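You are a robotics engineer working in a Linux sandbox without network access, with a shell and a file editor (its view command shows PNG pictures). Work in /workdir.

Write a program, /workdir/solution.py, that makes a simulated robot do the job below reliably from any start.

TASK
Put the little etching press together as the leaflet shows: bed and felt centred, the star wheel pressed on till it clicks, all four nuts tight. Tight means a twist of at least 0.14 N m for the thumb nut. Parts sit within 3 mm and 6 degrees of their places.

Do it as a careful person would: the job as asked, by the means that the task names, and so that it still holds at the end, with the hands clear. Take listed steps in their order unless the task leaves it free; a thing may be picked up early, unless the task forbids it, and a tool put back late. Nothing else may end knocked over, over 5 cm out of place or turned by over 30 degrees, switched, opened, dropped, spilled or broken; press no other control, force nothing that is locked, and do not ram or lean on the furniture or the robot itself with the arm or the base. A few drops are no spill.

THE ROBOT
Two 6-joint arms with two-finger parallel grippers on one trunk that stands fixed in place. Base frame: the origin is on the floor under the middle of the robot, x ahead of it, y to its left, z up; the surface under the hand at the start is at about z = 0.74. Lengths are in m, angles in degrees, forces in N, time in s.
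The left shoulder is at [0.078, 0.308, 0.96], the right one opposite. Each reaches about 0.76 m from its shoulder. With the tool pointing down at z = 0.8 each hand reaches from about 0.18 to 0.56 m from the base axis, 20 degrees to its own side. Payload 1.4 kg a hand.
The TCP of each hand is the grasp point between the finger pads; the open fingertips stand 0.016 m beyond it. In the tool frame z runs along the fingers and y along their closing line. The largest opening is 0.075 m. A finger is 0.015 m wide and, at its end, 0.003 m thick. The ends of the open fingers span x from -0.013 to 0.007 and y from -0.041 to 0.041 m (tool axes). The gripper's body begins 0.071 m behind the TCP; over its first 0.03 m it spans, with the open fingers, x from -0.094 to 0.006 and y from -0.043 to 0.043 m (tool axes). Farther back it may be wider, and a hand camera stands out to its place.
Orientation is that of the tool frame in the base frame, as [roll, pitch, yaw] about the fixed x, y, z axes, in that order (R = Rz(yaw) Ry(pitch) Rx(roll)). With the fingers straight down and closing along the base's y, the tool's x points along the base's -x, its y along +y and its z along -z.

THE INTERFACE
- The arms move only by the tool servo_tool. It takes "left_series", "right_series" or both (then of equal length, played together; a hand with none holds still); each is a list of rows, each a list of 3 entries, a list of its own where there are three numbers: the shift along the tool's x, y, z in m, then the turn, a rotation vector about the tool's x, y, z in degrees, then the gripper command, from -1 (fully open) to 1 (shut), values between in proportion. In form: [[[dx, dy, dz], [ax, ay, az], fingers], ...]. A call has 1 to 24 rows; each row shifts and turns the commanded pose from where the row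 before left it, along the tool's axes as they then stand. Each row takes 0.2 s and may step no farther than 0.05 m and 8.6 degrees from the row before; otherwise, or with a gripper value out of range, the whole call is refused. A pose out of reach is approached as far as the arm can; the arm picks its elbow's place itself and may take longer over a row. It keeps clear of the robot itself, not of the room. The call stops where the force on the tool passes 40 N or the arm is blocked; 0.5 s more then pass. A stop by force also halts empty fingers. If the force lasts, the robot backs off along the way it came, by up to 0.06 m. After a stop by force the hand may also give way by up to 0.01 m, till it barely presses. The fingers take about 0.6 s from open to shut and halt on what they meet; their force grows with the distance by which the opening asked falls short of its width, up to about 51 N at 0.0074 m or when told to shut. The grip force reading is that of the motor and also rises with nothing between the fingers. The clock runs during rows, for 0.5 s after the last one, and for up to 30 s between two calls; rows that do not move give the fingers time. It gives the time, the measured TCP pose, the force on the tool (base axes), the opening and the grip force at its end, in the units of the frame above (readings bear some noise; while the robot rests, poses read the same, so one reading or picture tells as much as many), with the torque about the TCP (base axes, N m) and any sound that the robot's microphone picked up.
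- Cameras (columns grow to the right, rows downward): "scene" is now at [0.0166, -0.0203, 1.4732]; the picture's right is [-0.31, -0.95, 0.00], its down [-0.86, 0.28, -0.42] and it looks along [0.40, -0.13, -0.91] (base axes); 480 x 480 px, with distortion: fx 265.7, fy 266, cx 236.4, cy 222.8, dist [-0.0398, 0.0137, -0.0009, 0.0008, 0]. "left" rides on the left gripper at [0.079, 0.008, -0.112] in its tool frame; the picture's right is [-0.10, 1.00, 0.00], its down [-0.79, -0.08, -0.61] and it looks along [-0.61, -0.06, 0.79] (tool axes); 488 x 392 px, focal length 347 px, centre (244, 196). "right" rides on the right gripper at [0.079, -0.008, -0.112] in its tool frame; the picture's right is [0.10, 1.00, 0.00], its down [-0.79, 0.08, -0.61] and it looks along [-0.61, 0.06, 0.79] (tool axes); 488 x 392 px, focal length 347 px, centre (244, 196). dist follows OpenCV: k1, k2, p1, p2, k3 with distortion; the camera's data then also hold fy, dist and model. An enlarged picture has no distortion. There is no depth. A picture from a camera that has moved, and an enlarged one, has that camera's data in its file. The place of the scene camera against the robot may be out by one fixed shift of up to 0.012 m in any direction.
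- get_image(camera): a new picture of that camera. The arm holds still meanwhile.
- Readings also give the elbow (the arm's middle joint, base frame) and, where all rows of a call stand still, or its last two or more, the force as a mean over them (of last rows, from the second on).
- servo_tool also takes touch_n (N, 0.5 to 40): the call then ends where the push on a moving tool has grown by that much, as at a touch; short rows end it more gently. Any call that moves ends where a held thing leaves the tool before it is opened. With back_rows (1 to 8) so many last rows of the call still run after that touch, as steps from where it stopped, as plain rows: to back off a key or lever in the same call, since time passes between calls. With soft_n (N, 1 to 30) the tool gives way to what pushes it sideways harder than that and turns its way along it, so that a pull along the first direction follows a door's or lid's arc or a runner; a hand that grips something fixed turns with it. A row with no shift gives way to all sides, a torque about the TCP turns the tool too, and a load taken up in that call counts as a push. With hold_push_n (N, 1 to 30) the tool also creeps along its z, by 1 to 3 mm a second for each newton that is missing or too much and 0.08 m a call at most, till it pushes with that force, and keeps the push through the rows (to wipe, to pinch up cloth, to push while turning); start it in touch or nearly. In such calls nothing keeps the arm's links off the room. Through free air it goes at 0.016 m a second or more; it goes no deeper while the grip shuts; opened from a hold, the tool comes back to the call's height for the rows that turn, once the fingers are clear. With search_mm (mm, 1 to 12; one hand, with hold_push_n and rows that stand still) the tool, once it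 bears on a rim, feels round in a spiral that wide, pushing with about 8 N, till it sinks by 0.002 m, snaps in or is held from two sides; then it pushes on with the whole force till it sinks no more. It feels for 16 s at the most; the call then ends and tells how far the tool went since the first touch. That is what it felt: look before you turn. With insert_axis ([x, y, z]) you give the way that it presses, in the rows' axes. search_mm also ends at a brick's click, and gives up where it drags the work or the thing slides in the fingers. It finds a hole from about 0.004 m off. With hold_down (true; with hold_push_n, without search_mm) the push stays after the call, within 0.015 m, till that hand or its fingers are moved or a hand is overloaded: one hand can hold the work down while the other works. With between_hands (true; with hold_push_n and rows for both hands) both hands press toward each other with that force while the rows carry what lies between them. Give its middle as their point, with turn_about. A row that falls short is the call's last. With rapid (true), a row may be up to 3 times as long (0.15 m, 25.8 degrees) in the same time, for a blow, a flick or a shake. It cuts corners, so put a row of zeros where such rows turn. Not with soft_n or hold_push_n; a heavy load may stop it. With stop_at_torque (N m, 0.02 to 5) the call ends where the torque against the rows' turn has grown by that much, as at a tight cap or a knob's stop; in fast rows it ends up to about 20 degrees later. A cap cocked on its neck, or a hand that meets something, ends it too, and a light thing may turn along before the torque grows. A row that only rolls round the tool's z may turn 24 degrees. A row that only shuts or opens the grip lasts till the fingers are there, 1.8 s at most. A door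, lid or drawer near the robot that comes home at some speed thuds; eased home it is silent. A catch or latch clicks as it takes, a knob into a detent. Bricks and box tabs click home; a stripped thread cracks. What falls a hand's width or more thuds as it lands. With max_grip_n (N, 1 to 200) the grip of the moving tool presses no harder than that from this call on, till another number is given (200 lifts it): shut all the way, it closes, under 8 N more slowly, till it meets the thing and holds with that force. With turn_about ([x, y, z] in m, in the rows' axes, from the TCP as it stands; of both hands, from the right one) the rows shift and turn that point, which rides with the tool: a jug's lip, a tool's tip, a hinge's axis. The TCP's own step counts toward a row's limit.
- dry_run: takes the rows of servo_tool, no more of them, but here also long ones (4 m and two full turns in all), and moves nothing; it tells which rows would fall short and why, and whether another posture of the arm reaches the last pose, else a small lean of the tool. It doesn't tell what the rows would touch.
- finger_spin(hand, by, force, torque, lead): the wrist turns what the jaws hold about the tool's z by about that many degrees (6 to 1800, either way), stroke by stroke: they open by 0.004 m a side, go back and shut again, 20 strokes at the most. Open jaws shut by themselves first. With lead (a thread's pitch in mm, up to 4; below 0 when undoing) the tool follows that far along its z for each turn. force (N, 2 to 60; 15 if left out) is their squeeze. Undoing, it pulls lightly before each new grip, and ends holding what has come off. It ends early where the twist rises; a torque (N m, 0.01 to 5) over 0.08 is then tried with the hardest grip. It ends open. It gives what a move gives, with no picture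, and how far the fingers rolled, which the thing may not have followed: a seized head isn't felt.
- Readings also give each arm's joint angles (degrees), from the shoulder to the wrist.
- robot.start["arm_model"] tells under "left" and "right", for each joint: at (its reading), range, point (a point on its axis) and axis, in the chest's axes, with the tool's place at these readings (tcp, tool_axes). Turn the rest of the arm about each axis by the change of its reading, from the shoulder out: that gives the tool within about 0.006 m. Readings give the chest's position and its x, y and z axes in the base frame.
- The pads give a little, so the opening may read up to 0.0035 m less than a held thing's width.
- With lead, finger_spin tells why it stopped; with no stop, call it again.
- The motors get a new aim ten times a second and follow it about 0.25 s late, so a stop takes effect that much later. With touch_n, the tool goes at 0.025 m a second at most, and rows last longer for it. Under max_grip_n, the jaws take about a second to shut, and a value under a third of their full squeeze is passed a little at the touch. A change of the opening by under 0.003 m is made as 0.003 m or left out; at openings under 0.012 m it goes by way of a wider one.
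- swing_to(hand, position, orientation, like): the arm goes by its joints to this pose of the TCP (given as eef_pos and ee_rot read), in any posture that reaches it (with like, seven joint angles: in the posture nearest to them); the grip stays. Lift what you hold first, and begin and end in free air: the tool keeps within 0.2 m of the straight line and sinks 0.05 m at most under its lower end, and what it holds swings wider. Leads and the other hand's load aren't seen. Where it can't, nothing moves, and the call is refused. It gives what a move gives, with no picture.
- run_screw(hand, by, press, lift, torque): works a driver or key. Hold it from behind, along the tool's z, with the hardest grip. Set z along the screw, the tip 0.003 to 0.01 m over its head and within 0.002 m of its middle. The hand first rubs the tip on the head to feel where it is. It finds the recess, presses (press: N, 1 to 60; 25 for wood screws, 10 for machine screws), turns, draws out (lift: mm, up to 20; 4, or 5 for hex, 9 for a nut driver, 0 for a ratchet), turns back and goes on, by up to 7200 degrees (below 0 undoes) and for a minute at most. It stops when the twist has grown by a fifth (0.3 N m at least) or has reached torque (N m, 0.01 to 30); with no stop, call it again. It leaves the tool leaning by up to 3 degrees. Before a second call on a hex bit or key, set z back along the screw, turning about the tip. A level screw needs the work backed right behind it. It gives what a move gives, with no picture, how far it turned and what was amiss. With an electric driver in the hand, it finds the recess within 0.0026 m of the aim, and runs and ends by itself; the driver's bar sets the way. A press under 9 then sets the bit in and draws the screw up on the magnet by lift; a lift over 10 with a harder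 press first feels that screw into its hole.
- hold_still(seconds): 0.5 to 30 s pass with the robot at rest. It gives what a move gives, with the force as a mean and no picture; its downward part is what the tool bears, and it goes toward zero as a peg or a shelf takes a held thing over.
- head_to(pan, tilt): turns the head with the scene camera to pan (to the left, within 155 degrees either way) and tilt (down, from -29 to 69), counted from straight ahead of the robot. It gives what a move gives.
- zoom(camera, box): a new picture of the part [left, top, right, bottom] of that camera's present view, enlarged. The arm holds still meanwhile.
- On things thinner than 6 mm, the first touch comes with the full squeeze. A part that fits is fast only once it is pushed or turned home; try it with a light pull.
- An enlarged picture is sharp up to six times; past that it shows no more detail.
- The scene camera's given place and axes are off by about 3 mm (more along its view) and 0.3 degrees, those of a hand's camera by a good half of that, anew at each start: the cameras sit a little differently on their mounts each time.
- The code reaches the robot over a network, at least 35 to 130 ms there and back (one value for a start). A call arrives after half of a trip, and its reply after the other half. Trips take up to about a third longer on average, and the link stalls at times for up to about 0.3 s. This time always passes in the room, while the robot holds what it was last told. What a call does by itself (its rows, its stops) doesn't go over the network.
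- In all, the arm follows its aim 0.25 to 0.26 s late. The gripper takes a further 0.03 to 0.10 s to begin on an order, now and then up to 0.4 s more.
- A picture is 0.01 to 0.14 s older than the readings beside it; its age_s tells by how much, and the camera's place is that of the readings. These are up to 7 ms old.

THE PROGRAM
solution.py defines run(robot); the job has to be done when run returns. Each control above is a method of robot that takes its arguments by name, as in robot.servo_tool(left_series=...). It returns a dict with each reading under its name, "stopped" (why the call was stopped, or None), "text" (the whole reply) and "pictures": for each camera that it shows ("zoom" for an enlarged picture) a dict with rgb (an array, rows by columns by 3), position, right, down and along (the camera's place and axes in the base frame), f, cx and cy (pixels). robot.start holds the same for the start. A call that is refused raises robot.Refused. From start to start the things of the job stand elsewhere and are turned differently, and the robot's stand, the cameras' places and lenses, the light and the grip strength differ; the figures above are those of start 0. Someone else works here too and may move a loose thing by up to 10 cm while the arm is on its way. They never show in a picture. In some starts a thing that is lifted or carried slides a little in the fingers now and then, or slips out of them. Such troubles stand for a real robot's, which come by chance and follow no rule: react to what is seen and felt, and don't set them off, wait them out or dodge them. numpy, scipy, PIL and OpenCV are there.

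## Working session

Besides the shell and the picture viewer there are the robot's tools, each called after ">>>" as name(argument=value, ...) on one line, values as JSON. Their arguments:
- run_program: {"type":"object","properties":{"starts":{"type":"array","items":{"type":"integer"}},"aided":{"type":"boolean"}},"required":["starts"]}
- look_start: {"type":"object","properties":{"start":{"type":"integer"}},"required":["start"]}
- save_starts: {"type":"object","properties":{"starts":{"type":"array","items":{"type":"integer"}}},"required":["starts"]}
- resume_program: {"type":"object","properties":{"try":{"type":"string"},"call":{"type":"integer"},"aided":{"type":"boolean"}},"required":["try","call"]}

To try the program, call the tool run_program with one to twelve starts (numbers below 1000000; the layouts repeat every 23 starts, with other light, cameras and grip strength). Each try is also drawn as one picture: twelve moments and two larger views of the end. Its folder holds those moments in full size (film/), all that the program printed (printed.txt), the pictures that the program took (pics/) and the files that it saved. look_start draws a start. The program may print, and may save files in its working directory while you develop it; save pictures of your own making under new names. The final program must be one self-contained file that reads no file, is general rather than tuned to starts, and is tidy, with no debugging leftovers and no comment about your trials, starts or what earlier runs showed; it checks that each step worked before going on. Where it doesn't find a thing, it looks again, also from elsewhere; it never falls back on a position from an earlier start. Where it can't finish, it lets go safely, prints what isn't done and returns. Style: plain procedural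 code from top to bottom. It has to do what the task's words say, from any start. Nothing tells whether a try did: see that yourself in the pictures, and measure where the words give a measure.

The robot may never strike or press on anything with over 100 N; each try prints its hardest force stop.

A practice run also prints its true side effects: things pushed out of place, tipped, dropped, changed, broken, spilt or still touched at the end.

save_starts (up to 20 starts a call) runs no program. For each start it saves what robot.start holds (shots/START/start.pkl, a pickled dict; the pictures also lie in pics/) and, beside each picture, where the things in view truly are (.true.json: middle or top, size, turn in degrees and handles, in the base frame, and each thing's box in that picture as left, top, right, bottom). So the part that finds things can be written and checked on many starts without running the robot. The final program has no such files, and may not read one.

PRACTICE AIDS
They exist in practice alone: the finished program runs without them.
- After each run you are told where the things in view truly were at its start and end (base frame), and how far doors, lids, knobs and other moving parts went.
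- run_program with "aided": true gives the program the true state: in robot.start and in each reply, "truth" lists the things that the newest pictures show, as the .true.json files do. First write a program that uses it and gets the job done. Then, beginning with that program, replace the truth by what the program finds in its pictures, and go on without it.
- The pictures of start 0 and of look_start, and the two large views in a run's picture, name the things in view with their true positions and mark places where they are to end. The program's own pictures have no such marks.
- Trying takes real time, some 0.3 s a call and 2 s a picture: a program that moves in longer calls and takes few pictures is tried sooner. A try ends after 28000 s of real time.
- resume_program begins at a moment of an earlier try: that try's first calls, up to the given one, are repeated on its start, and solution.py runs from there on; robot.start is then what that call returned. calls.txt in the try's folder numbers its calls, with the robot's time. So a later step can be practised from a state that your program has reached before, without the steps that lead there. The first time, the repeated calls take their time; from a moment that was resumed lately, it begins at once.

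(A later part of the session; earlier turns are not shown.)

View /tmp/a.png

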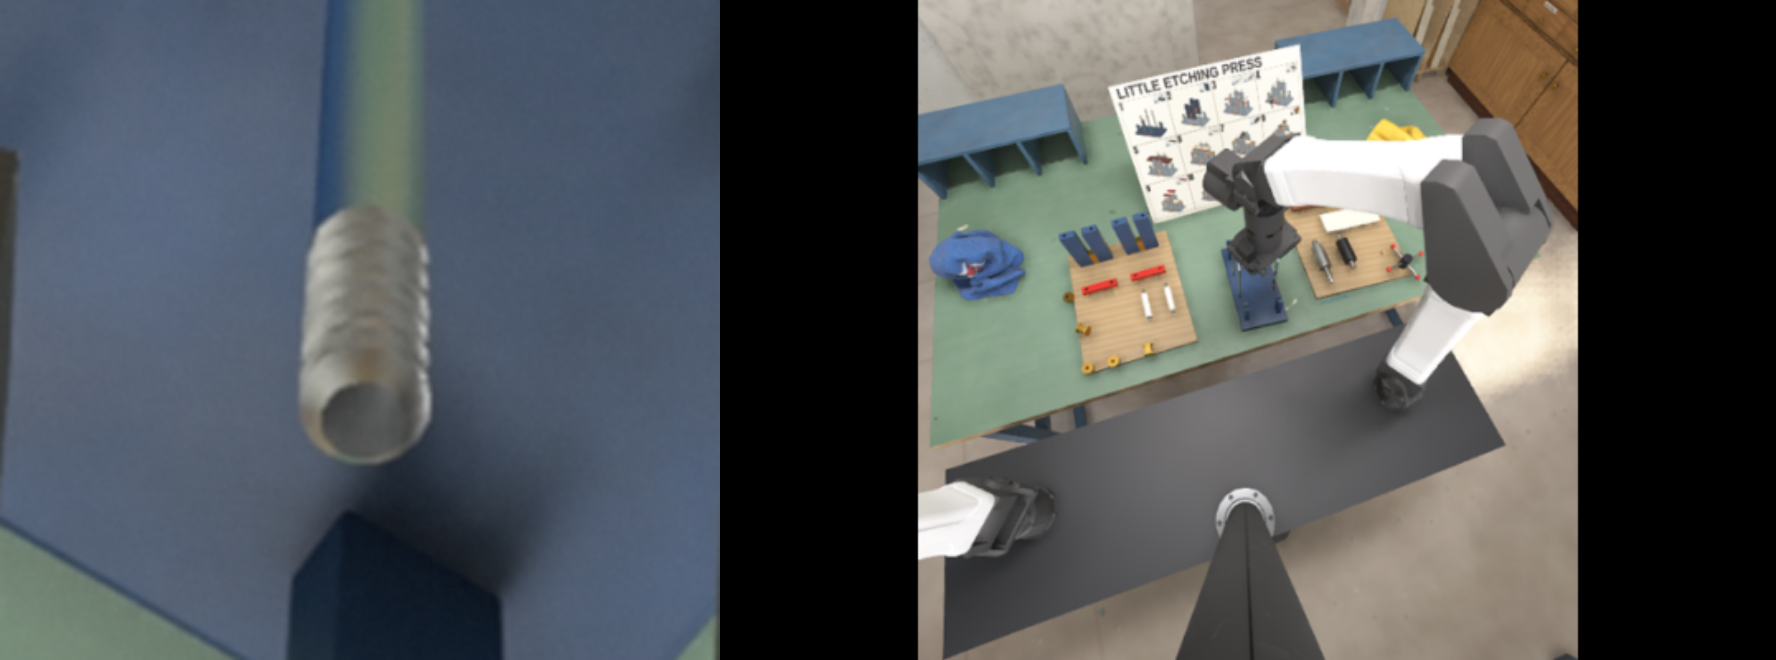

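```bash
cd /workdir && ls && wc -l src/*.py dev/*.py && cat src/10_geometry.py src/20_parts.py
```

```text
build.py
dev
mont.py
pics
runs
shots
solution.py
src
start0
   213 src/10_geometry.py
   105 src/20_parts.py
    63 src/30_arm.py
   178 src/40_filter.py
   223 src/50_vision.py
   318 src/55_find.py
   215 src/60_motion.py
   126 src/65_survey.py
   167 src/70_grasp.py
   107 src/75_skills.py
    71 dev/aid.py
    79 dev/basic.py
    18 dev/cal1.py
    19 dev/cal2.py
    29 dev/cal3.py
    13 dev/cal4.py
    22 dev/cal5.py
    32 dev/col.py
    26 dev/col2.py
    24 dev/det.py
    21 dev/det2.py
    42 dev/geo1.py
    45 dev/geo2.py
    17 dev/kin0.py
  1715 dev/lib.py
    30 dev/off.py
    36 dev/plan.py
    17 dev/plan2.py
    10 dev/t.py
   114 dev/vis0.py
    18 dev/x_cal.py
    17 dev/x_capture.py
    14 dev/x_fine.py
    19 dev/x_nut.py
  4163 total
"""Put the little etching press together.

Every part has a model made of convex pieces. The models' edges are fitted to the pictures, and one Kalman
filter keeps the poses of all parts together with the errors of both arms and of all cameras. Grasps and paths
are planned against the same models. Lengths are in mm and angles in degrees, except in the calls to the robot.
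"""
import functools
import itertools

import cv2
import numpy as np
from scipy.spatial import ConvexHull
from scipy.spatial.transform import Rotation

cv2.setNumThreads(1)
RAD = np.pi / 180
X, Y, Z = np.eye(3)


class Record:
    """Just some named values."""

    def __init__(self, **values):
        self.__dict__.update(values)


class Trouble(Exception):
    """A step did not work out."""


# ---------------------------------------------------------------- poses

def norm(v):
    return np.linalg.norm(v, axis=-1)


def unit(v):
    v = np.asarray(v, float)
    return v / np.maximum(norm(v), 1e-12)[..., None]


def shift(v):
    """The pose (or poses) of a pure translation."""
    v = np.asarray(v, float)
    T = np.zeros(v.shape[:-1] + (4, 4)) + np.eye(4)
    T[..., :3, 3] = v
    return T


def turn(axis, angle=1.0):
    """The pose (or poses) of a pure rotation by the rotation vector axis * angle."""
    v = np.asarray(angle, float)[..., None] * np.asarray(axis, float)
    T = shift(np.zeros(v.shape))
    T[..., :3, :3] = Rotation.from_rotvec(v.reshape(-1, 3), degrees=True).as_matrix().reshape(v.shape + (3,))
    return T


def frame(origin, x, y, z):
    T = shift(origin + 0 * x + 0 * y + 0 * z)
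    T[..., :3, 0], T[..., :3, 1], T[..., :3, 2] = x, y, z
    return T


def inverse(T):
    back = np.zeros(T.shape) + np.eye(4)
    back[..., :3, :3] = np.swapaxes(T[..., :3, :3], -1, -2)
    back[..., :3, 3:] = -back[..., :3, :3] @ T[..., :3, 3:]
    return back


def apply(T, points):
    """Points (n by 3) carried by a pose, or by each of many poses."""
    return points @ np.swapaxes(T[..., :3, :3], -1, -2) + T[..., None, :3, 3]


def spot(T, point=(0, 0, 0)):
    """Where a point given in a frame lies."""
    return T[..., :3, :3] @ np.asarray(point, float) + T[..., :3, 3]


def nudge(T, step):
    """A pose shifted by step[:3] and turned about its own origin by step[3:], both in the outer axes."""
    moved = turn(step[..., 3:]) @ T
    moved[..., :3, 3] = T[..., :3, 3] + step[..., :3]
    return moved


def between(A, B):
    """The step that nudges pose A to pose B."""
    rotation = Rotation.from_matrix(B[..., :3, :3] @ np.swapaxes(A[..., :3, :3], -1, -2))
    return np.concatenate([B[..., :3, 3] - A[..., :3, 3], rotation.as_rotvec(degrees=True)], axis=-1)


def angle_between(a, b):
    return np.arccos(np.clip((unit(a) * unit(b)).sum(-1), -1, 1)) / RAD


def swing(a, b):
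    """The shortest rotation vector that takes direction a to direction b."""
    return unit(np.cross(a, b)) * angle_between(a, b)[..., None]


def across(d):
    """Two unit vectors at right angles to d."""
    a = unit(np.cross(d, Z if abs(d[2]) < 0.9 else X))
    return a, np.cross(d, a)


# ---------------------------------------------------------------- shapes

def prism(outline, low, high, axis=2):
    order = ([2, 0, 1], [0, 2, 1], [0, 1, 2])[axis]
    A, B = (np.array([[a, b, c] for a, b in outline], float)[:, order] for c in (low, high))
    return loft(A, B)


def loft(A, B):
    """The convex piece between two polygons with matching corners."""
    A, B = np.asarray(A, float), np.asarray(B, float)
    lines = [(P[i - 1], P[i]) for P in (A, B) for i in range(len(P))] + list(zip(A, B))
    return dict(lines=lines, ribs=lines, corners=np.r_[A, B])


def box(x0, x1, y0, y1, z0, z1):
    return prism([(x0, y0), (x1, y0), (x1, y1), (x0, y1)], z0, z1)


def circle(centre, axis, radius, count):
    """Points round a circle, and its tangents there."""
    a, b = across(axis)
    t = np.arange(count)[:, None] * 2 * np.pi / count
    return centre + radius * (a * np.cos(t) + b * np.sin(t)), b * np.cos(t) - a * np.sin(t)


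def rod(a, b, radius):
    a, b = np.array(a, float), np.array(b, float)
    axis, count = unit(b - a), 6 if radius < 5 else 12
    A, B = (circle(end, axis, radius, count)[0] for end in (a, b))
    return dict(rods=[(a, b, radius)], rings=[(a, axis, radius), (b, axis, radius)], corners=np.r_[A, B],
                ribs=list(zip(A, B))[::2 if radius < 8 else 1])


def ring(centre, axis, radius):
    """The rim of a hole."""
    return dict(rings=[(np.array(centre, float), axis, radius)])


def ball(centre, radius):
    centre = np.array(centre, float)
    return dict(balls=[(centre, radius)], corners=np.concatenate([circle(centre, d, radius, 8)[0] for d in (X, Y, Z)]))


def along(a, b, step):
    count = max(1, round(norm(b - a) / step))
    return a + (b - a) * ((np.arange(count) + 0.5) / count)[:, None]


def make_shape(pieces, step=1.0):
    """Gather what is needed to draw a shape's edges (sampled every step) and to measure distances to it."""
    def gather(key):
        return [item for piece in pieces for item in piece.get(key, [])]

    edges = [(along(a, b, step), unit(b - a)) for a, b in gather('lines')]
    edges += [circle(c, d, r, max(10, round(2 * np.pi * r / step))) for c, d, r in gather('rings')]
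    hulls = [ConvexHull(piece['corners']).equations for piece in pieces if 'corners' in piece]
    hulls = [planes[np.unique(planes.round(4) + 0, axis=0, return_index=True)[1]] for planes in hulls]
    corners = np.unique(np.array(gather('corners')).round(3), axis=0)
    probes = np.concatenate([corners] + [along(a, b, 5) for a, b in gather('ribs')])
    return Record(points=np.concatenate([p for p, _ in edges]), step=step,
                  tangents=np.concatenate([d + 0 * p for p, d in edges]), rods=gather('rods'), balls=gather('balls'),
                  hulls=hulls, planes=np.concatenate(hulls), starts=np.cumsum([0] + [len(h) for h in hulls[:-1]]),
                  solids=[piece['corners'] for piece in pieces if 'corners' in piece], corners=corners,
                  probes=probes, low=corners.min(0), high=corners.max(0), radius=norm(corners).max())


def outline(shape, eye):
    """Points and tangents of all edges of a shape, with the contours of its round pieces as seen from eye."""
    points, tangents = [shape.points], [shape.tangents]
    for a, b, radius in shape.rods:
        axis = unit(b - a)
        to_eye = eye - a - axis * ((eye - a) @ axis)
        k, out = min(radius / max(norm(to_eye), 1e-6), 0.99), unit(to_eye)
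        for side in (1, -1):
            offset = radius * (out * k + side * np.cross(axis, out) * np.sqrt(1 - k * k))
            points.append(along(a, b, shape.step) + offset)
            tangents.append(axis + 0 * points[-1])
    for centre, radius in shape.balls:
        p, t = circle(centre, unit(eye - centre), radius, round(2 * np.pi * radius / shape.step))
        points.append(p)
        tangents.append(t)
    return np.concatenate(points), np.concatenate(tangents)


def hidden(shape, points, eye, slack=0.12):
    """Whether the shape, shrunk by slack, lies between eye and each point."""
    planes = shape.planes
    at_eye = planes[:, :3] @ eye + planes[:, 3] + slack
    fall = at_eye - (points @ planes[:, :3].T + planes[:, 3] + slack)
    cut = at_eye / np.where(np.abs(fall) < 1e-9, 1e-9, fall)
    entering = fall > -1e-9
    enter = np.maximum.reduceat(np.where(entering, cut, 0), shape.starts, axis=1)
    leave = np.minimum.reduceat(np.where(entering, 1, cut), shape.starts, axis=1)
    return (np.maximum(enter, 0) < np.minimum(leave, 1)).any(1)


def gap(shape, points, most=30.0):
    """The distance of points from a shape (below 0 inside it), up to most."""
    result = np.full(points.shape[:-1], most)
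    near = ((points > shape.low - most) & (points < shape.high + most)).all(-1)
    if near.any():
        close = points[near].T
        result[near] = np.min([(h[:, :3] @ close + h[:, 3:]).max(0) for h in shape.hulls], axis=0).clip(max=most)
    return result


# ---------------------------------------------------------------- the parts

TABLE = 740.0
BOARD = 9.0
SLEEPER = 8.0
ROD_TOP = 155.0
SIGNS = (1, -1)
RODS = [(28 * sx, 38 * sy) for sx in SIGNS for sy in SIGNS]


def base_pieces():
    """Origin under the middle of the plate; the red mark is on the side of -y."""
    pieces = [box(-105, 105, -50, 50, 0, 12), box(-30, 30, -52, -50, 2.5, 10.5)]
    pieces += [rod([x, y, 12], [x, y, ROD_TOP], 2.6) for x, y in RODS]
    for x, y in itertools.product((78, -78), (35, -35)):
        pieces.append(box(x - 8.5, x + 8.5, y - 4.6, y + 4.6, 12, 58))
        for s in SIGNS:
            prong = [(x + s * 3.5, 58), (x + s * 8.5, 58), (x + s * 8.5, 68), (x + s * 5.5, 68), (x + s * 3.5, 65)]
            pieces.append(prism(prong, y - 4.6, y + 4.6, axis=1))
    return pieces


def cheek_pieces():
    pieces = [box(-6.5, 6.5, -8, 8, 0, 35)]
    for s in SIGNS:
        column = [(s * 6.5, 0), (s * 39, 0), (s * 39, 112), (s * 8.5, 112), (s * 6.5, 109)]
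        pieces += [prism(column, -8, 8, axis=1), ring([s * 28, 0, 112], Z, 3.4), ring([s * 28, 0, 0], Z, 3.4)]
    return pieces


def roller_pieces(*lengths):
    return [rod([0, a, 0], [0, b, 0], radius) for a, b, radius in lengths]


def wheel_pieces():
    """Origin at the mouth of the hub's hole."""
    pieces = [rod([0, 0, 0], [0, 0, 32], 11)]
    for d in (X, Y, -X, -Y):
        pieces += [rod(10.7 * d + 16 * Z, 41 * d + 16 * Z, 3), ball(46 * d + 16 * Z, 6)]
    return pieces


def block_pieces():
    return [box(-6, 6, -8, 8, -14, 14), box(-10, 10, 8.7, 11.5, -4, 14), box(-10, 10, -11.5, -8.7, -4, 14)]


def bridge_pieces():
    return [box(-39, 39, -8, 8, -5, 5)] + [ring([x, 0, z], Z, 3.4) for x in (28, -28) for z in (5, -5)]


def nut_pieces():
    corners = [(12 * np.cos(a), 12 * np.sin(a)) for a in np.arange(12) * 30 * RAD]
    body = prism(corners, -7, 7)
    body.update(lines=body['lines'][:24], rods=[(-7 * Z, 7 * Z, 11.95)])
    return [body, ring([0, 0, 7], Z, 3.1), ring([0, 0, -7], Z, 3.1)]


SHAPES = dict(
    base=make_shape(base_pieces(), 2),
    cheek=make_shape(cheek_pieces(), 1.5),
    guide=make_shape(roller_pieces((-29, 29, 7), (-41, -29, 3), (29, 41, 3))),
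    drive=make_shape(roller_pieces((-29, 29, 15), (-58, -29, 6), (29, 47, 6), (-70, -58, 4))),
    wheel=make_shape(wheel_pieces()),
    bed=make_shape([box(-100, 100, -28, 28, -5, 5)], 1.5),
    felt=make_shape([box(-70, 70, -27, 27, -2.5, 2.5)], 1.5),
    top=make_shape(roller_pieces((-29, 29, 15), (-47, -29, 6), (29, 47, 6))),
    block=make_shape(block_pieces(), 0.7),
    bridge=make_shape(bridge_pieces()),
    nut=make_shape(nut_pieces(), 0.7))

# The places of the parts in the frame of the base.
SEATS = dict(
    cheek=[shift([0, y, 12]) for y in (38, -38)],
    guide=[shift([x, 0, 61]) for x in (78, -78)],
    drive=[shift([0, 0, 53])],
    wheel=[shift([0, -58, 53]) @ turn(X, 90)],
    bed=[shift([0, 0, 73])],
    felt=[shift([0, 0, 80.5])],
    top=[shift([0, 0, 98])],
    block=[shift([0, y, 118]) for y in (38, -38)],
    bridge=[shift([0, y, 137]) for y in (38, -38)],
    nut=[shift([x, y, 149]) for x, y in RODS])

# Height of a finger along the tool's z, its extent in x there and its thickness.
FINGER = [(16, -5, 7, 3), (6, -14, 7.4, 5.5), (-12, -27, 8, 10.5), (-30, -42, 9, 17), (-44, -60, 9.5, 22),
          (-55, -94, 10, 30), (-68, -94, 10, 30)]
WIDEST = 75.0
PINCH = np.array([-2, 0, 8.])


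@functools.cache
def gripper_shape(opening, with_camera=True):
    """The gripper in the tool's frame, for an opening in whole mm."""
    pieces = [box(-94, 19, -50, 50, -88, -68), box(-88, -68, -15, 15, -109, -88),
              rod([-44, 0, -88], [-44, 0, -200], 31)]
    if with_camera:
        pieces += [box(-13, 80, -14, 14, -128, -108), box(72, 107, -26, 26, -141, -115)]
    for s in SIGNS:
        inner = s * opening / 2
        slices = [[(x0, inner, z), (x1, inner, z), (x1, inner + s * t, z), (x0, inner + s * t, z)]
                  for z, x0, x1, t in FINGER]
        pieces += [loft(a, b) for a, b in zip(slices, slices[1:])]
    return make_shape(pieces, 20)
```

```bash
cd /workdir && cat src/30_arm.py src/40_filter.py src/50_vision.py
```

```text
# ---------------------------------------------------------------- the arms' geometry

SHOULDER = np.array([60, 300, 960.])
UPPER_ARM, FOREARM, WRIST, HAND = 264, np.array([-60, 0, 245.]), 74, np.array([44, 0, 166.2])
STRAIGHT = np.arctan2(-FOREARM[0], FOREARM[2]) / RAD
LOWEST = np.array([-100, -88, STRAIGHT, -88, -88, -118])
HIGHEST = np.array([100, 118, 175, 88, 88, 118])
JOINT_AXES = np.array([Z, Y, Y, Y, X, Z])


def links(arm, u):
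    """The frames of the six joints and of the tool for joint angles u."""
    offsets = [SHOULDER * [1, arm.side, 1], 20 * X, UPPER_ARM * Z, FOREARM, WRIST * Z, 0 * Z]
    T, frames = np.eye(4), []
    for j, offset in enumerate(offsets):
        T = T @ shift(offset) @ turn(JOINT_AXES[j], u[..., j])
        frames.append(T)
    return frames + [T @ shift(HAND)]


def forward(arm, u):
    return links(arm, u)[-1]


def solve(arm, T):
    """The joint angles for tool poses; the elbow's angle falls below STRAIGHT where the pose is too far."""
    w = spot(T, -HAND) - SHOULDER * [1, arm.side, 1]
    heading = np.arctan2(w[..., 1], w[..., 0]) / RAD
    M = turn(Z, -heading) @ T
    pitch = np.arctan2(M[..., 0, 2], M[..., 2, 2])
    out = np.hypot(w[..., 0], w[..., 1]) - 20 - WRIST * np.sin(pitch)
    up = w[..., 2] - WRIST * np.cos(pitch)
    forearm = norm(FOREARM)
    cosine = (out ** 2 + up ** 2 - UPPER_ARM ** 2 - forearm ** 2) / (2 * UPPER_ARM * forearm)
    bend = np.arccos(np.clip(cosine, -1, 1))
    shoulder = (np.arctan2(out, up) - np.arctan2(forearm * np.sin(bend), UPPER_ARM + forearm * np.cos(bend))) / RAD
    elbow = STRAIGHT + bend / RAD - 100 * np.maximum(cosine - 1, 0)
    return np.stack([heading, shoulder, elbow, (pitch / RAD - shoulder - elbow + 180) % 360 - 180,
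                     np.arcsin(np.clip(-M[..., 1, 2], -1, 1)) / RAD, np.arctan2(M[..., 1, 0], M[..., 1, 1]) / RAD], -1)


def gravity_load(arm, u):
    """Roughly the torque (N m) that the arm's own weight puts on each joint."""
    frames = links(arm, u)
    at = [spot(T) for T in frames]
    weights = [(1, 12, (at[1] + at[2]) / 2), (2, 9, (at[2] + at[3]) / 2), (3, 4.5, spot(frames[3], [-40, 0, 52])),
               (4, 4, at[4]), (5, 6.5, spot(frames[6], [-44, 0, -90]))]
    torques = [sum((np.cross(centre - at[j], -weight * Z) * (frames[j][..., :3, :3] @ JOINT_AXES[j])).sum(-1)
                   for link, weight, centre in weights if link >= j) for j in range(6)]
    return np.stack(torques, -1) / 1000


LIMBS = [(1, make_shape([rod([0, 0, -60], [0, 0, UPPER_ARM + 30], 48)], 50)),
         (2, make_shape([rod([-50, 0, -20], FOREARM + 30 * Z, 48)], 50)),
         (3, make_shape([rod([-25, 0, -30], [-25, 0, WRIST + 25], 52)], 50))]


def limbs(arm, u):
    """The shapes of the upper arm, forearm and wrist, with their poses."""
    frames = links(arm, u)
    return [(shape, frames[j]) for j, shape in LIMBS]


# ---------------------------------------------------------------- what is known, and how well

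world = Record(robot=None, cov=np.zeros((0, 0)), bodies=[], parts=[], fixtures=[], boards=[], arms=[], scene=None,
               base=None, table=None)

USUAL_LOAD = np.array([0, 9, 5, 0.4, 0, 0])
PLAY = np.array([0.17, 0.06, 0.04, 0.05, 0.1, 0.08])
WANDER = np.array([0.05, 0.07, 0.07, 0.1, 0.1, 0.1])


def claim(sigmas):
    """Add unknowns with these standard deviations to the filter and return their indices."""
    count = len(world.cov)
    world.cov = np.pad(world.cov, (0, len(sigmas)))
    world.cov[count:, count:] = np.diag(np.square(sigmas))
    return slice(count, count + len(sigmas))


def six(mm, degrees):
    """Standard deviations of a pose; each argument is one number, or a pair for level and upright."""
    return np.concatenate([np.broadcast_to(v, 2)[[0, 0, 1]] for v in (mm, degrees)]).astype(float)


def add_body(T, sigmas, on=None, **more):
    """A rigid body with pose T in the frame of what it is on: an arm, another body or (None) the room."""
    body = Record(T=T, on=on, slot=claim(sigmas), **more)
    world.bodies.append(body)
    return body


def is_arm(thing):
    return hasattr(thing, 'side')


def error_terms(arm, u, play):
    """A joint is off by a constant, by its sag, by its play and by a wandering rest: the four factors."""
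    return np.stack([1 + 0 * u, gravity_load(arm, u) - USUAL_LOAD, play + 0 * u, 1 + 0 * u], axis=-2)


def joint_error(arm, u, play=0):
    return (error_terms(arm, u, play) * arm.error).sum(-2)


def true_joints(arm):
    return arm.read + joint_error(arm, arm.read, arm.play)


def where(thing):
    """The pose of a body, or of an arm's tool, in the room."""
    if thing is None:
        return np.eye(4)
    return thing.tool if is_arm(thing) else where(thing.on) @ thing.T


def both(R):
    return np.kron(np.eye(2), R[:3, :3])


def lever(offset):
    """How a point at an offset shifts and turns with a nudge."""
    L = np.eye(6)
    L[:3, 3:] = np.cross(np.eye(3), offset).T * RAD
    return L


def sway(thing, point):
    """How a point riding on a thing shifts and turns with each unknown of the filter."""
    J = np.zeros((6, len(world.cov)))
    if thing is None:
        return J
    if is_arm(thing):
        frames = links(thing, true_joints(thing))
        axes = [T[:3, :3] @ axis for T, axis in zip(frames, JOINT_AXES)]
        screws = np.array([np.r_[np.cross(a, point - spot(T)) * RAD, a] for T, a in zip(frames, axes)]).T
        J[:, thing.slot] = np.hstack([screws * term for term in error_terms(thing, thing.read, thing.play)])
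        return J
    J[:, thing.slot] = lever(point - spot(where(thing))) @ both(where(thing.on))
    return J + sway(thing.on, point)


def absorb(H, information, pull):
    """Kalman update with a measurement of H @ unknowns, given by its information matrix and vector."""
    cross = world.cov @ H.T
    gain = cross @ np.linalg.inv(np.eye(len(H)) + information @ H @ cross)
    change = gain @ pull
    world.cov = world.cov - gain @ information @ cross.T
    world.cov = (world.cov + world.cov.T) / 2
    for body in world.bodies:
        body.T = nudge(body.T, change[body.slot])
    for arm in world.arms:
        arm.error += change[arm.slot].reshape(4, 6)
        arm.tool = forward(arm, true_joints(arm))


def spread(body, sigmas):
    """The covariance of a body's pose if it shifts, and turns about its middle or the fingers, by sigmas."""
    pivot = PINCH if is_arm(body.on) else spot(body.T, (body.shape.low + body.shape.high) / 2)
    L = lever(spot(body.T) - pivot) * sigmas
    return L @ L.T


def assume(body, T, sigmas):
    """Take it as measured that a body has the pose T on what it is on."""
    information = np.linalg.inv(spread(body, sigmas))
    absorb(np.eye(len(world.cov))[body.slot], information, information @ between(body.T, T))


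def loosen(body, sigmas):
    """Allow for the body having moved."""
    world.cov[body.slot, body.slot] += spread(body, sigmas)


def attach(body, holder):
    """From now on the body rides on holder."""
    T = where(body)
    F = both(where(holder)).T @ (sway(body, spot(T)) - sway(holder, spot(T)))
    rows = F @ world.cov
    rows[:, body.slot] = rows @ F.T
    world.cov[body.slot, :], world.cov[:, body.slot] = rows, rows.T
    body.T, body.on = inverse(where(holder)) @ T, holder


def restart(body, T, sigmas, holder=None):
    """Forget where a body was, and begin anew from a pose in the room."""
    world.cov[body.slot, :] = world.cov[:, body.slot] = 0
    body.T, body.on = inverse(where(holder)) @ T, holder
    loosen(body, sigmas)


def note_joints(arm, u):
    """Follow the arm to new joint readings."""
    change = u - arm.read
    play = np.clip(arm.play + change / PLAY, -1, 1)
    keep = np.exp(-np.abs(change).max() / 25)
    rest = slice(arm.slot.stop - 6, arm.slot.stop)
    world.cov[rest, :] *= keep
    world.cov[:, rest] *= keep
    world.cov[rest, rest] += np.diag((1 - keep ** 2) * WANDER ** 2 + (0.15 * PLAY * (play - arm.play)) ** 2)
    arm.error[3] *= keep
    arm.read, arm.play = u, play
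    arm.tool = forward(arm, true_joints(arm))


def tool_reading(reply, arm):
    T = shift(np.array(reply[arm.name + '_eef_pos']) * 1000)
    T[:3, :3] = Rotation.from_euler('xyz', reply[arm.name + '_ee_rot'], degrees=True).as_matrix()
    return T


def camera_reading(picture):
    U, _, V = np.linalg.svd(np.c_[picture['right'], picture['down'], picture['along']])
    return frame(np.array(picture['position']) * 1000, *(U @ V).T)


def add_camera(name, picture, T, sigmas, on=None):
    height, width = picture['rgb'].shape[:2]
    return add_body(T, sigmas, on, name=name, given=T, size=np.array([width, height]), f=picture['f'],
                    centre=np.array([picture['cx'], picture['cy']]), barrel=picture.get('dist', [0, 0])[:2])


def wake(robot):
    """Set up the arms and cameras from the first readings."""
    world.robot = robot
    pictures = robot.start['pictures']
    world.scene = add_camera('scene', pictures['scene'], camera_reading(pictures['scene']), six(7, 0.4))
    for name, side in (('left', 1), ('right', -1)):
        sigmas = np.r_[2, 2.5, 2, 3, 1.5, 2.5, 0, 0.25, 0.25, 0.3, 0.3, 0.3, 0.04 + 0 * PLAY, WANDER]
        arm = Record(name=name, side=side, slot=claim(sigmas), error=np.zeros((4, 6)), play=np.zeros(6), load=None,
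                     opening=robot.start[name + '_opening'] * 1000, fingers=-1.0, force=np.zeros(3))
        arm.error[2] = -PLAY
        arm.aim = tool_reading(robot.start, arm)
        arm.read = solve(arm, arm.aim)
        arm.tool = arm.aim
        arm.camera = add_camera(name, pictures[name], inverse(arm.aim) @ camera_reading(pictures[name]),
                                six(1.5, 0.25), arm)
        world.arms.append(arm)


# ---------------------------------------------------------------- fitting models to pictures

NOTHING = Record(score=0.0, amount=0.0, surprise=0.0)


def pixels(view, points):
    """Where points given in the camera's frame lie in a view."""
    return points[..., :2] / np.maximum(points[..., 2:], 1) * view.f + view.centre


def make_view(camera, rgb, f, centre):
    return Record(camera=camera, rgb=rgb, f=f, centre=np.array(centre), size=np.array(rgb.shape[1::-1]),
                  smooth=cv2.GaussianBlur(rgb.astype(np.float32), (0, 0), 0.8))


def zoom(camera, low, high, most=6):
    """An enlarged view of at least this box of the camera's picture."""
    share = np.clip(((high - low) / camera.size).max(), 1 / most, 1)
    half = camera.size * share / 2
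    middle = np.clip((low + high) / 2, half, camera.size - half)
    box_ = np.r_[middle - half, middle + half].clip(0, np.tile(camera.size, 2))
    picture = world.robot.zoom(camera=camera.name, box=box_.tolist())['pictures']['zoom']
    if camera.on is not None:
        note_joints(camera.on, solve(camera.on, camera_reading(picture) @ inverse(camera.given)))
    return make_view(camera, picture['rgb'], picture['f'], (picture['cx'], picture['cy']))


def plain_pixels(camera, points):
    """Where points of the room lie in a camera's own picture, with the lens's distortion."""
    seen = apply(inverse(where(camera)), points)
    flat = (seen[:, :2] / np.maximum(seen[:, 2:], 1)).clip(-1.2, 1.2)
    r2 = (flat ** 2).sum(1, keepdims=True)
    return flat * (1 + camera.barrel[0] * r2 + camera.barrel[1] * r2 ** 2) * camera.f + camera.centre


def zoom_on(camera, points, margin=8.0):
    """An enlarged view of points of the room, with a margin in mm around them."""
    uv = plain_pixels(camera, points)
    pad = margin * camera.f / norm(points - spot(where(camera))).min()
    return zoom(camera, (uv.min(0) - pad).clip(0, camera.size), (uv.max(0) + pad).clip(0, camera.size),
                6 if camera.on is None else 4)


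def screens(part, view):
    """All that may hide a part from a camera: shapes, their poses and how much to shrink them by."""
    things = [(board.shape, where(board), 2.5) for board in world.boards if board is not part]
    things += [(body.shape, where(body), 0.12) for body in world.parts if body is not part and body.found]
    things += [(gripper_shape(round(arm.opening), arm is not view.camera.on), arm.tool, -0.6) for arm in world.arms]
    return things + [(limb, T, 0) for arm in world.arms for limb, T in limbs(arm, true_joints(arm))]


def in_sight(points, eye, things):
    """Which points of the room none of the things hides from eye."""
    clear = np.ones(len(points), bool)
    if not len(points):
        return clear
    middle = points.mean(0)
    spread, way = norm(points - middle).max(), unit(middle - eye)
    for shape, T, slack in things:
        centre = spot(T, (shape.low + shape.high) / 2) - eye
        off = norm(centre - way * np.clip(centre @ way, 0, norm(middle - eye)))
        if off < spread + norm(shape.high - shape.low) / 2 and clear.any():
            back = inverse(T)
            clear[clear] = ~hidden(shape, apply(back, points[clear]), spot(back, eye), slack)
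    return clear


def edge_samples(shape, T, view, C, things):
    """The visible edge points of a shape at T from a camera at C, with their pixels, normals and weights."""
    eye = spot(inverse(T), spot(C))
    points, tangents = outline(shape, eye)
    M = inverse(C) @ T
    seen = apply(M, points)
    uv = pixels(view, seen)
    keep = np.flatnonzero((seen[:, 2] > 20) & ((uv > 3) & (uv < view.size - 4)).all(1))
    keep = keep[~hidden(shape, points[keep], eye)]
    keep = keep[in_sight(apply(T, points[keep]), spot(C), things)]
    way = (pixels(view, apply(M, points[keep] + 0.1 * tangents[keep])) - uv[keep]) * 10
    return Record(points=points[keep], uv=uv[keep], normals=unit(way)[:, ::-1] * [-1, 1],
                  weights=np.minimum(1, norm(way) * shape.step / 3))


def edge_slopes(samples, T, view, C):
    """How far each sample moves along its normal for a nudge of the shape."""
    room = apply(T, samples.points)
    seen = apply(inverse(C), room)
    slope = np.c_[samples.normals, -(samples.normals * seen[:, :2]).sum(1) / seen[:, 2]] * view.f / seen[:, 2:]
    slope = slope @ C[:3, :3].T
    return np.c_[slope, np.cross(room - spot(T), slope) * RAD], pixels(view, seen)


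def nearby_edges(view, samples, reach):
    """The four strongest edges of the picture along each sample's normal: their offsets and strengths (0 to 1)."""
    steps = np.arange(-reach - 2, reach + 3, dtype=np.float32)
    profile = 0
    for aside in (-1.5, 0, 1.5):
        start = samples.uv - 0.5 + samples.normals[:, ::-1] * [aside, -aside]
        grid = (start[:, None] + samples.normals[:, None] * steps[:, None]).astype(np.float32)
        profile = profile + cv2.remap(view.smooth, grid, None, cv2.INTER_LINEAR, borderMode=cv2.BORDER_REPLICATE)
    slope = norm(profile[:, 2:] - profile[:, :-2]) / 6
    a, b, c = slope[:, :-2], slope[:, 1:-1], slope[:, 2:]
    peaks = np.where((b > a) & (b >= c), b, 0)
    offsets = (steps[2:-2] + 0.5 * (a - c) / np.minimum(a - 2 * b + c, -1e-6)) * (peaks > 0)
    best = np.argsort(-peaks, axis=1)[:, :4]
    peaks = np.take_along_axis(peaks, best, 1)
    return np.take_along_axis(offsets, best, 1), peaks ** 2 / (peaks ** 2 + 4.0 ** 2)


def likely_shifts(view, samples, reach, count):
    """The shifts (pixels) within reach at which the samples lie best on edges of their own direction."""
    low = (samples.uv.min(0) - reach - 4).clip(0).astype(int) // 2 * 2
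    high = np.minimum(samples.uv.max(0) + reach + 4, view.size).astype(int) // 2 * 2
    small = cv2.resize(view.smooth[low[1]:high[1], low[0]:high[0]], None, fx=0.5, fy=0.5, interpolation=cv2.INTER_AREA)
    gx, gy = cv2.Sobel(small, -1, 1, 0) / 8, cv2.Sobel(small, -1, 0, 1) / 8
    r = int(reach / 2)
    bins = np.round(np.arctan2(samples.normals[:, 1], samples.normals[:, 0]) / np.pi * 8).astype(int) % 8
    cells = np.round((samples.uv - low) / 2 - 0.5).astype(int)
    votes = np.zeros((2 * r + 1, 2 * r + 1), np.float32)
    for b in np.unique(bins):
        c, s = np.cos(b * np.pi / 8), np.sin(b * np.pi / 8)
        head_on, aside = ((gx * c + gy * s) ** 2).sum(2), ((gy * c - gx * s) ** 2).sum(2)
        match = cv2.GaussianBlur((head_on / (head_on + 4 * aside + 25)).astype(np.float32), (0, 0), 1)
        match = cv2.copyMakeBorder(match, r, r + 2, r, r + 2, cv2.BORDER_CONSTANT, value=0.1)
        for (u, v), weight in zip(cells[bins == b], samples.weights[bins == b]):
            votes += weight * match[v:v + 2 * r + 1, u:u + 2 * r + 1]
    peaks = np.argwhere(votes == cv2.dilate(votes, np.ones((5, 5), np.uint8)))
    return (peaks[np.argsort(-votes[tuple(peaks.T)])[:count], ::-1] - r) * 2.0


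def settle(shape, T, step, view, C, things, prior, doubt):
    """Refine the nudge that lays a shape on the picture's edges, from about doubt pixels off."""
    stages = [(20, (8, 6, 4, 3)), (10, (3, 2.5, 2, 1.5)), (5, (1.5, 1, 1, 0.8))]
    for reach, widths in stages[0 if doubt > 3.5 else 1:]:
        samples = edge_samples(shape, nudge(T, step), view, C, things)
        if samples.weights.sum() < 8:
            return NOTHING
        offsets, strengths = nearby_edges(view, samples, reach)
        for width in np.repeat(widths, 2):
            J, uv = edge_slopes(samples, nudge(T, step), view, C)
            misses = offsets - ((uv - samples.uv) * samples.normals).sum(1, keepdims=True)
            shares = strengths * np.exp(-0.5 * (misses / width) ** 2)
            shares /= shares.sum(1, keepdims=True) + 0.15
            information = J.T @ (J * (shares.sum(1) * samples.weights / width ** 2)[:, None])
            pull = J.T @ ((shares * misses).sum(1) * samples.weights / width ** 2) + information @ step
            step = np.linalg.solve(information + prior, pull)
    amount = samples.weights.sum()
    return Record(score=shares.sum(1) @ samples.weights / amount, amount=amount, step=step, information=information,
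                  pull=pull, surprise=np.sqrt(step @ prior @ step), T=nudge(T, step))


def fit(shape, T, cov, view, things, tries=3):
    """The best fit of a shape expected at T with the covariance cov; its score runs from 0 to about 0.85."""
    C = where(view.camera)
    samples = edge_samples(shape, T, view, C, things)
    if samples.weights.sum() < 8:
        return NOTHING
    cov = cov + 1e-4 * np.eye(6)
    prior = np.linalg.inv(cov)
    J = edge_slopes(samples, T, view, C)[0]
    doubt = np.sqrt(np.percentile(((J @ cov) * J).sum(1), 90))
    starts = [np.zeros(6)]
    if doubt > 3.5:
        shifts = likely_shifts(view, samples, min(3 * doubt, 150), tries)
        starts = [np.linalg.solve(J.T @ J / 100 + prior, J.T @ (samples.normals @ s) / 100) for s in shifts]
    fits = [settle(shape, T, step, view, C, things, prior, doubt) for step in starts]
    return max(fits, key=lambda found: found.score and found.score - 0.002 * found.surprise ** 2)


def relative_sway(thing, camera, point):
    return sway(thing, point) - sway(camera, point)


def learn(part, view, found):
    """Update the filter with a fit; say whether the change was small enough to be taken at its word."""
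    T, C = where(part), where(view.camera)
    way = spot(T, (part.shape.low + part.shape.high) / 2) - spot(C)
    rough = 0.1 * max(norm(found.step[3:]), norm(found.step[:3]) / 5) * (view.camera.on is not None)
    rough *= rough > 0.2
    blur = 0.08 + 0.0005 * norm(way)
    floor = np.diag(six(blur + 4 * rough, 0.1 + 25 * blur / part.shape.radius + rough) ** 2)
    floor[:3, :3] += np.outer(way, way) * (0.004 + 1.2 * blur / part.shape.radius) ** 2
    damp = np.linalg.inv(np.eye(6) + found.information @ floor)
    absorb(relative_sway(part, view.camera, spot(T)), damp @ found.information, damp @ found.pull)
    return not rough


def try_fit(part, view, extra=np.zeros(6)):
    """Fit a part where it is expected, with extra standard deviations allowed for its pose."""
    T = where(part)
    H = relative_sway(part, view.camera, spot(T))
    R = both(where(part.on))
    return fit(part.shape, T, H @ world.cov @ H.T + R @ spread(part, extra) @ R.T, view, screens(part, view))


def sight(part, view, least=0.5):
    """Fit a part to a view and, if it is there or has moved just a little, learn from it."""
    found = try_fit(part, view)
    if found.amount and (found.score < 0.74 or found.surprise > 3.5):
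        slack = six(3, 8) if is_arm(part.on) else six((6, 1.5), (2, 8)) if part.on is None else six(2.5, 4)
        moved = try_fit(part, view, slack)
        if moved.score > max(least + 0.08, found.score + (0.05 if found.surprise < 3.5 else -0.01)):
            loosen(part, slack)
            found = moved
    part.last = found
    if found.score < least or found.surprise > 6:
        return False
    for _ in range(2):
        if found.score < least or learn(part, view, found):
            break
        found = try_fit(part, view)
    return True


def look(camera, parts, points=None, margin=8.0):
    """Take an enlarged picture of some parts (or of the points given) and return those that were seen in it."""
    if points is None:
        points = np.concatenate([apply(where(part), part.shape.corners) for part in parts])
    H = relative_sway(parts[0], camera, points.mean(0))
    view = zoom_on(camera, points, margin + 2 * np.sqrt(np.diag(H @ world.cov @ H.T)[:3].max()))
    world.view = view
    return [part for part in parts if sight(part, view)]
```

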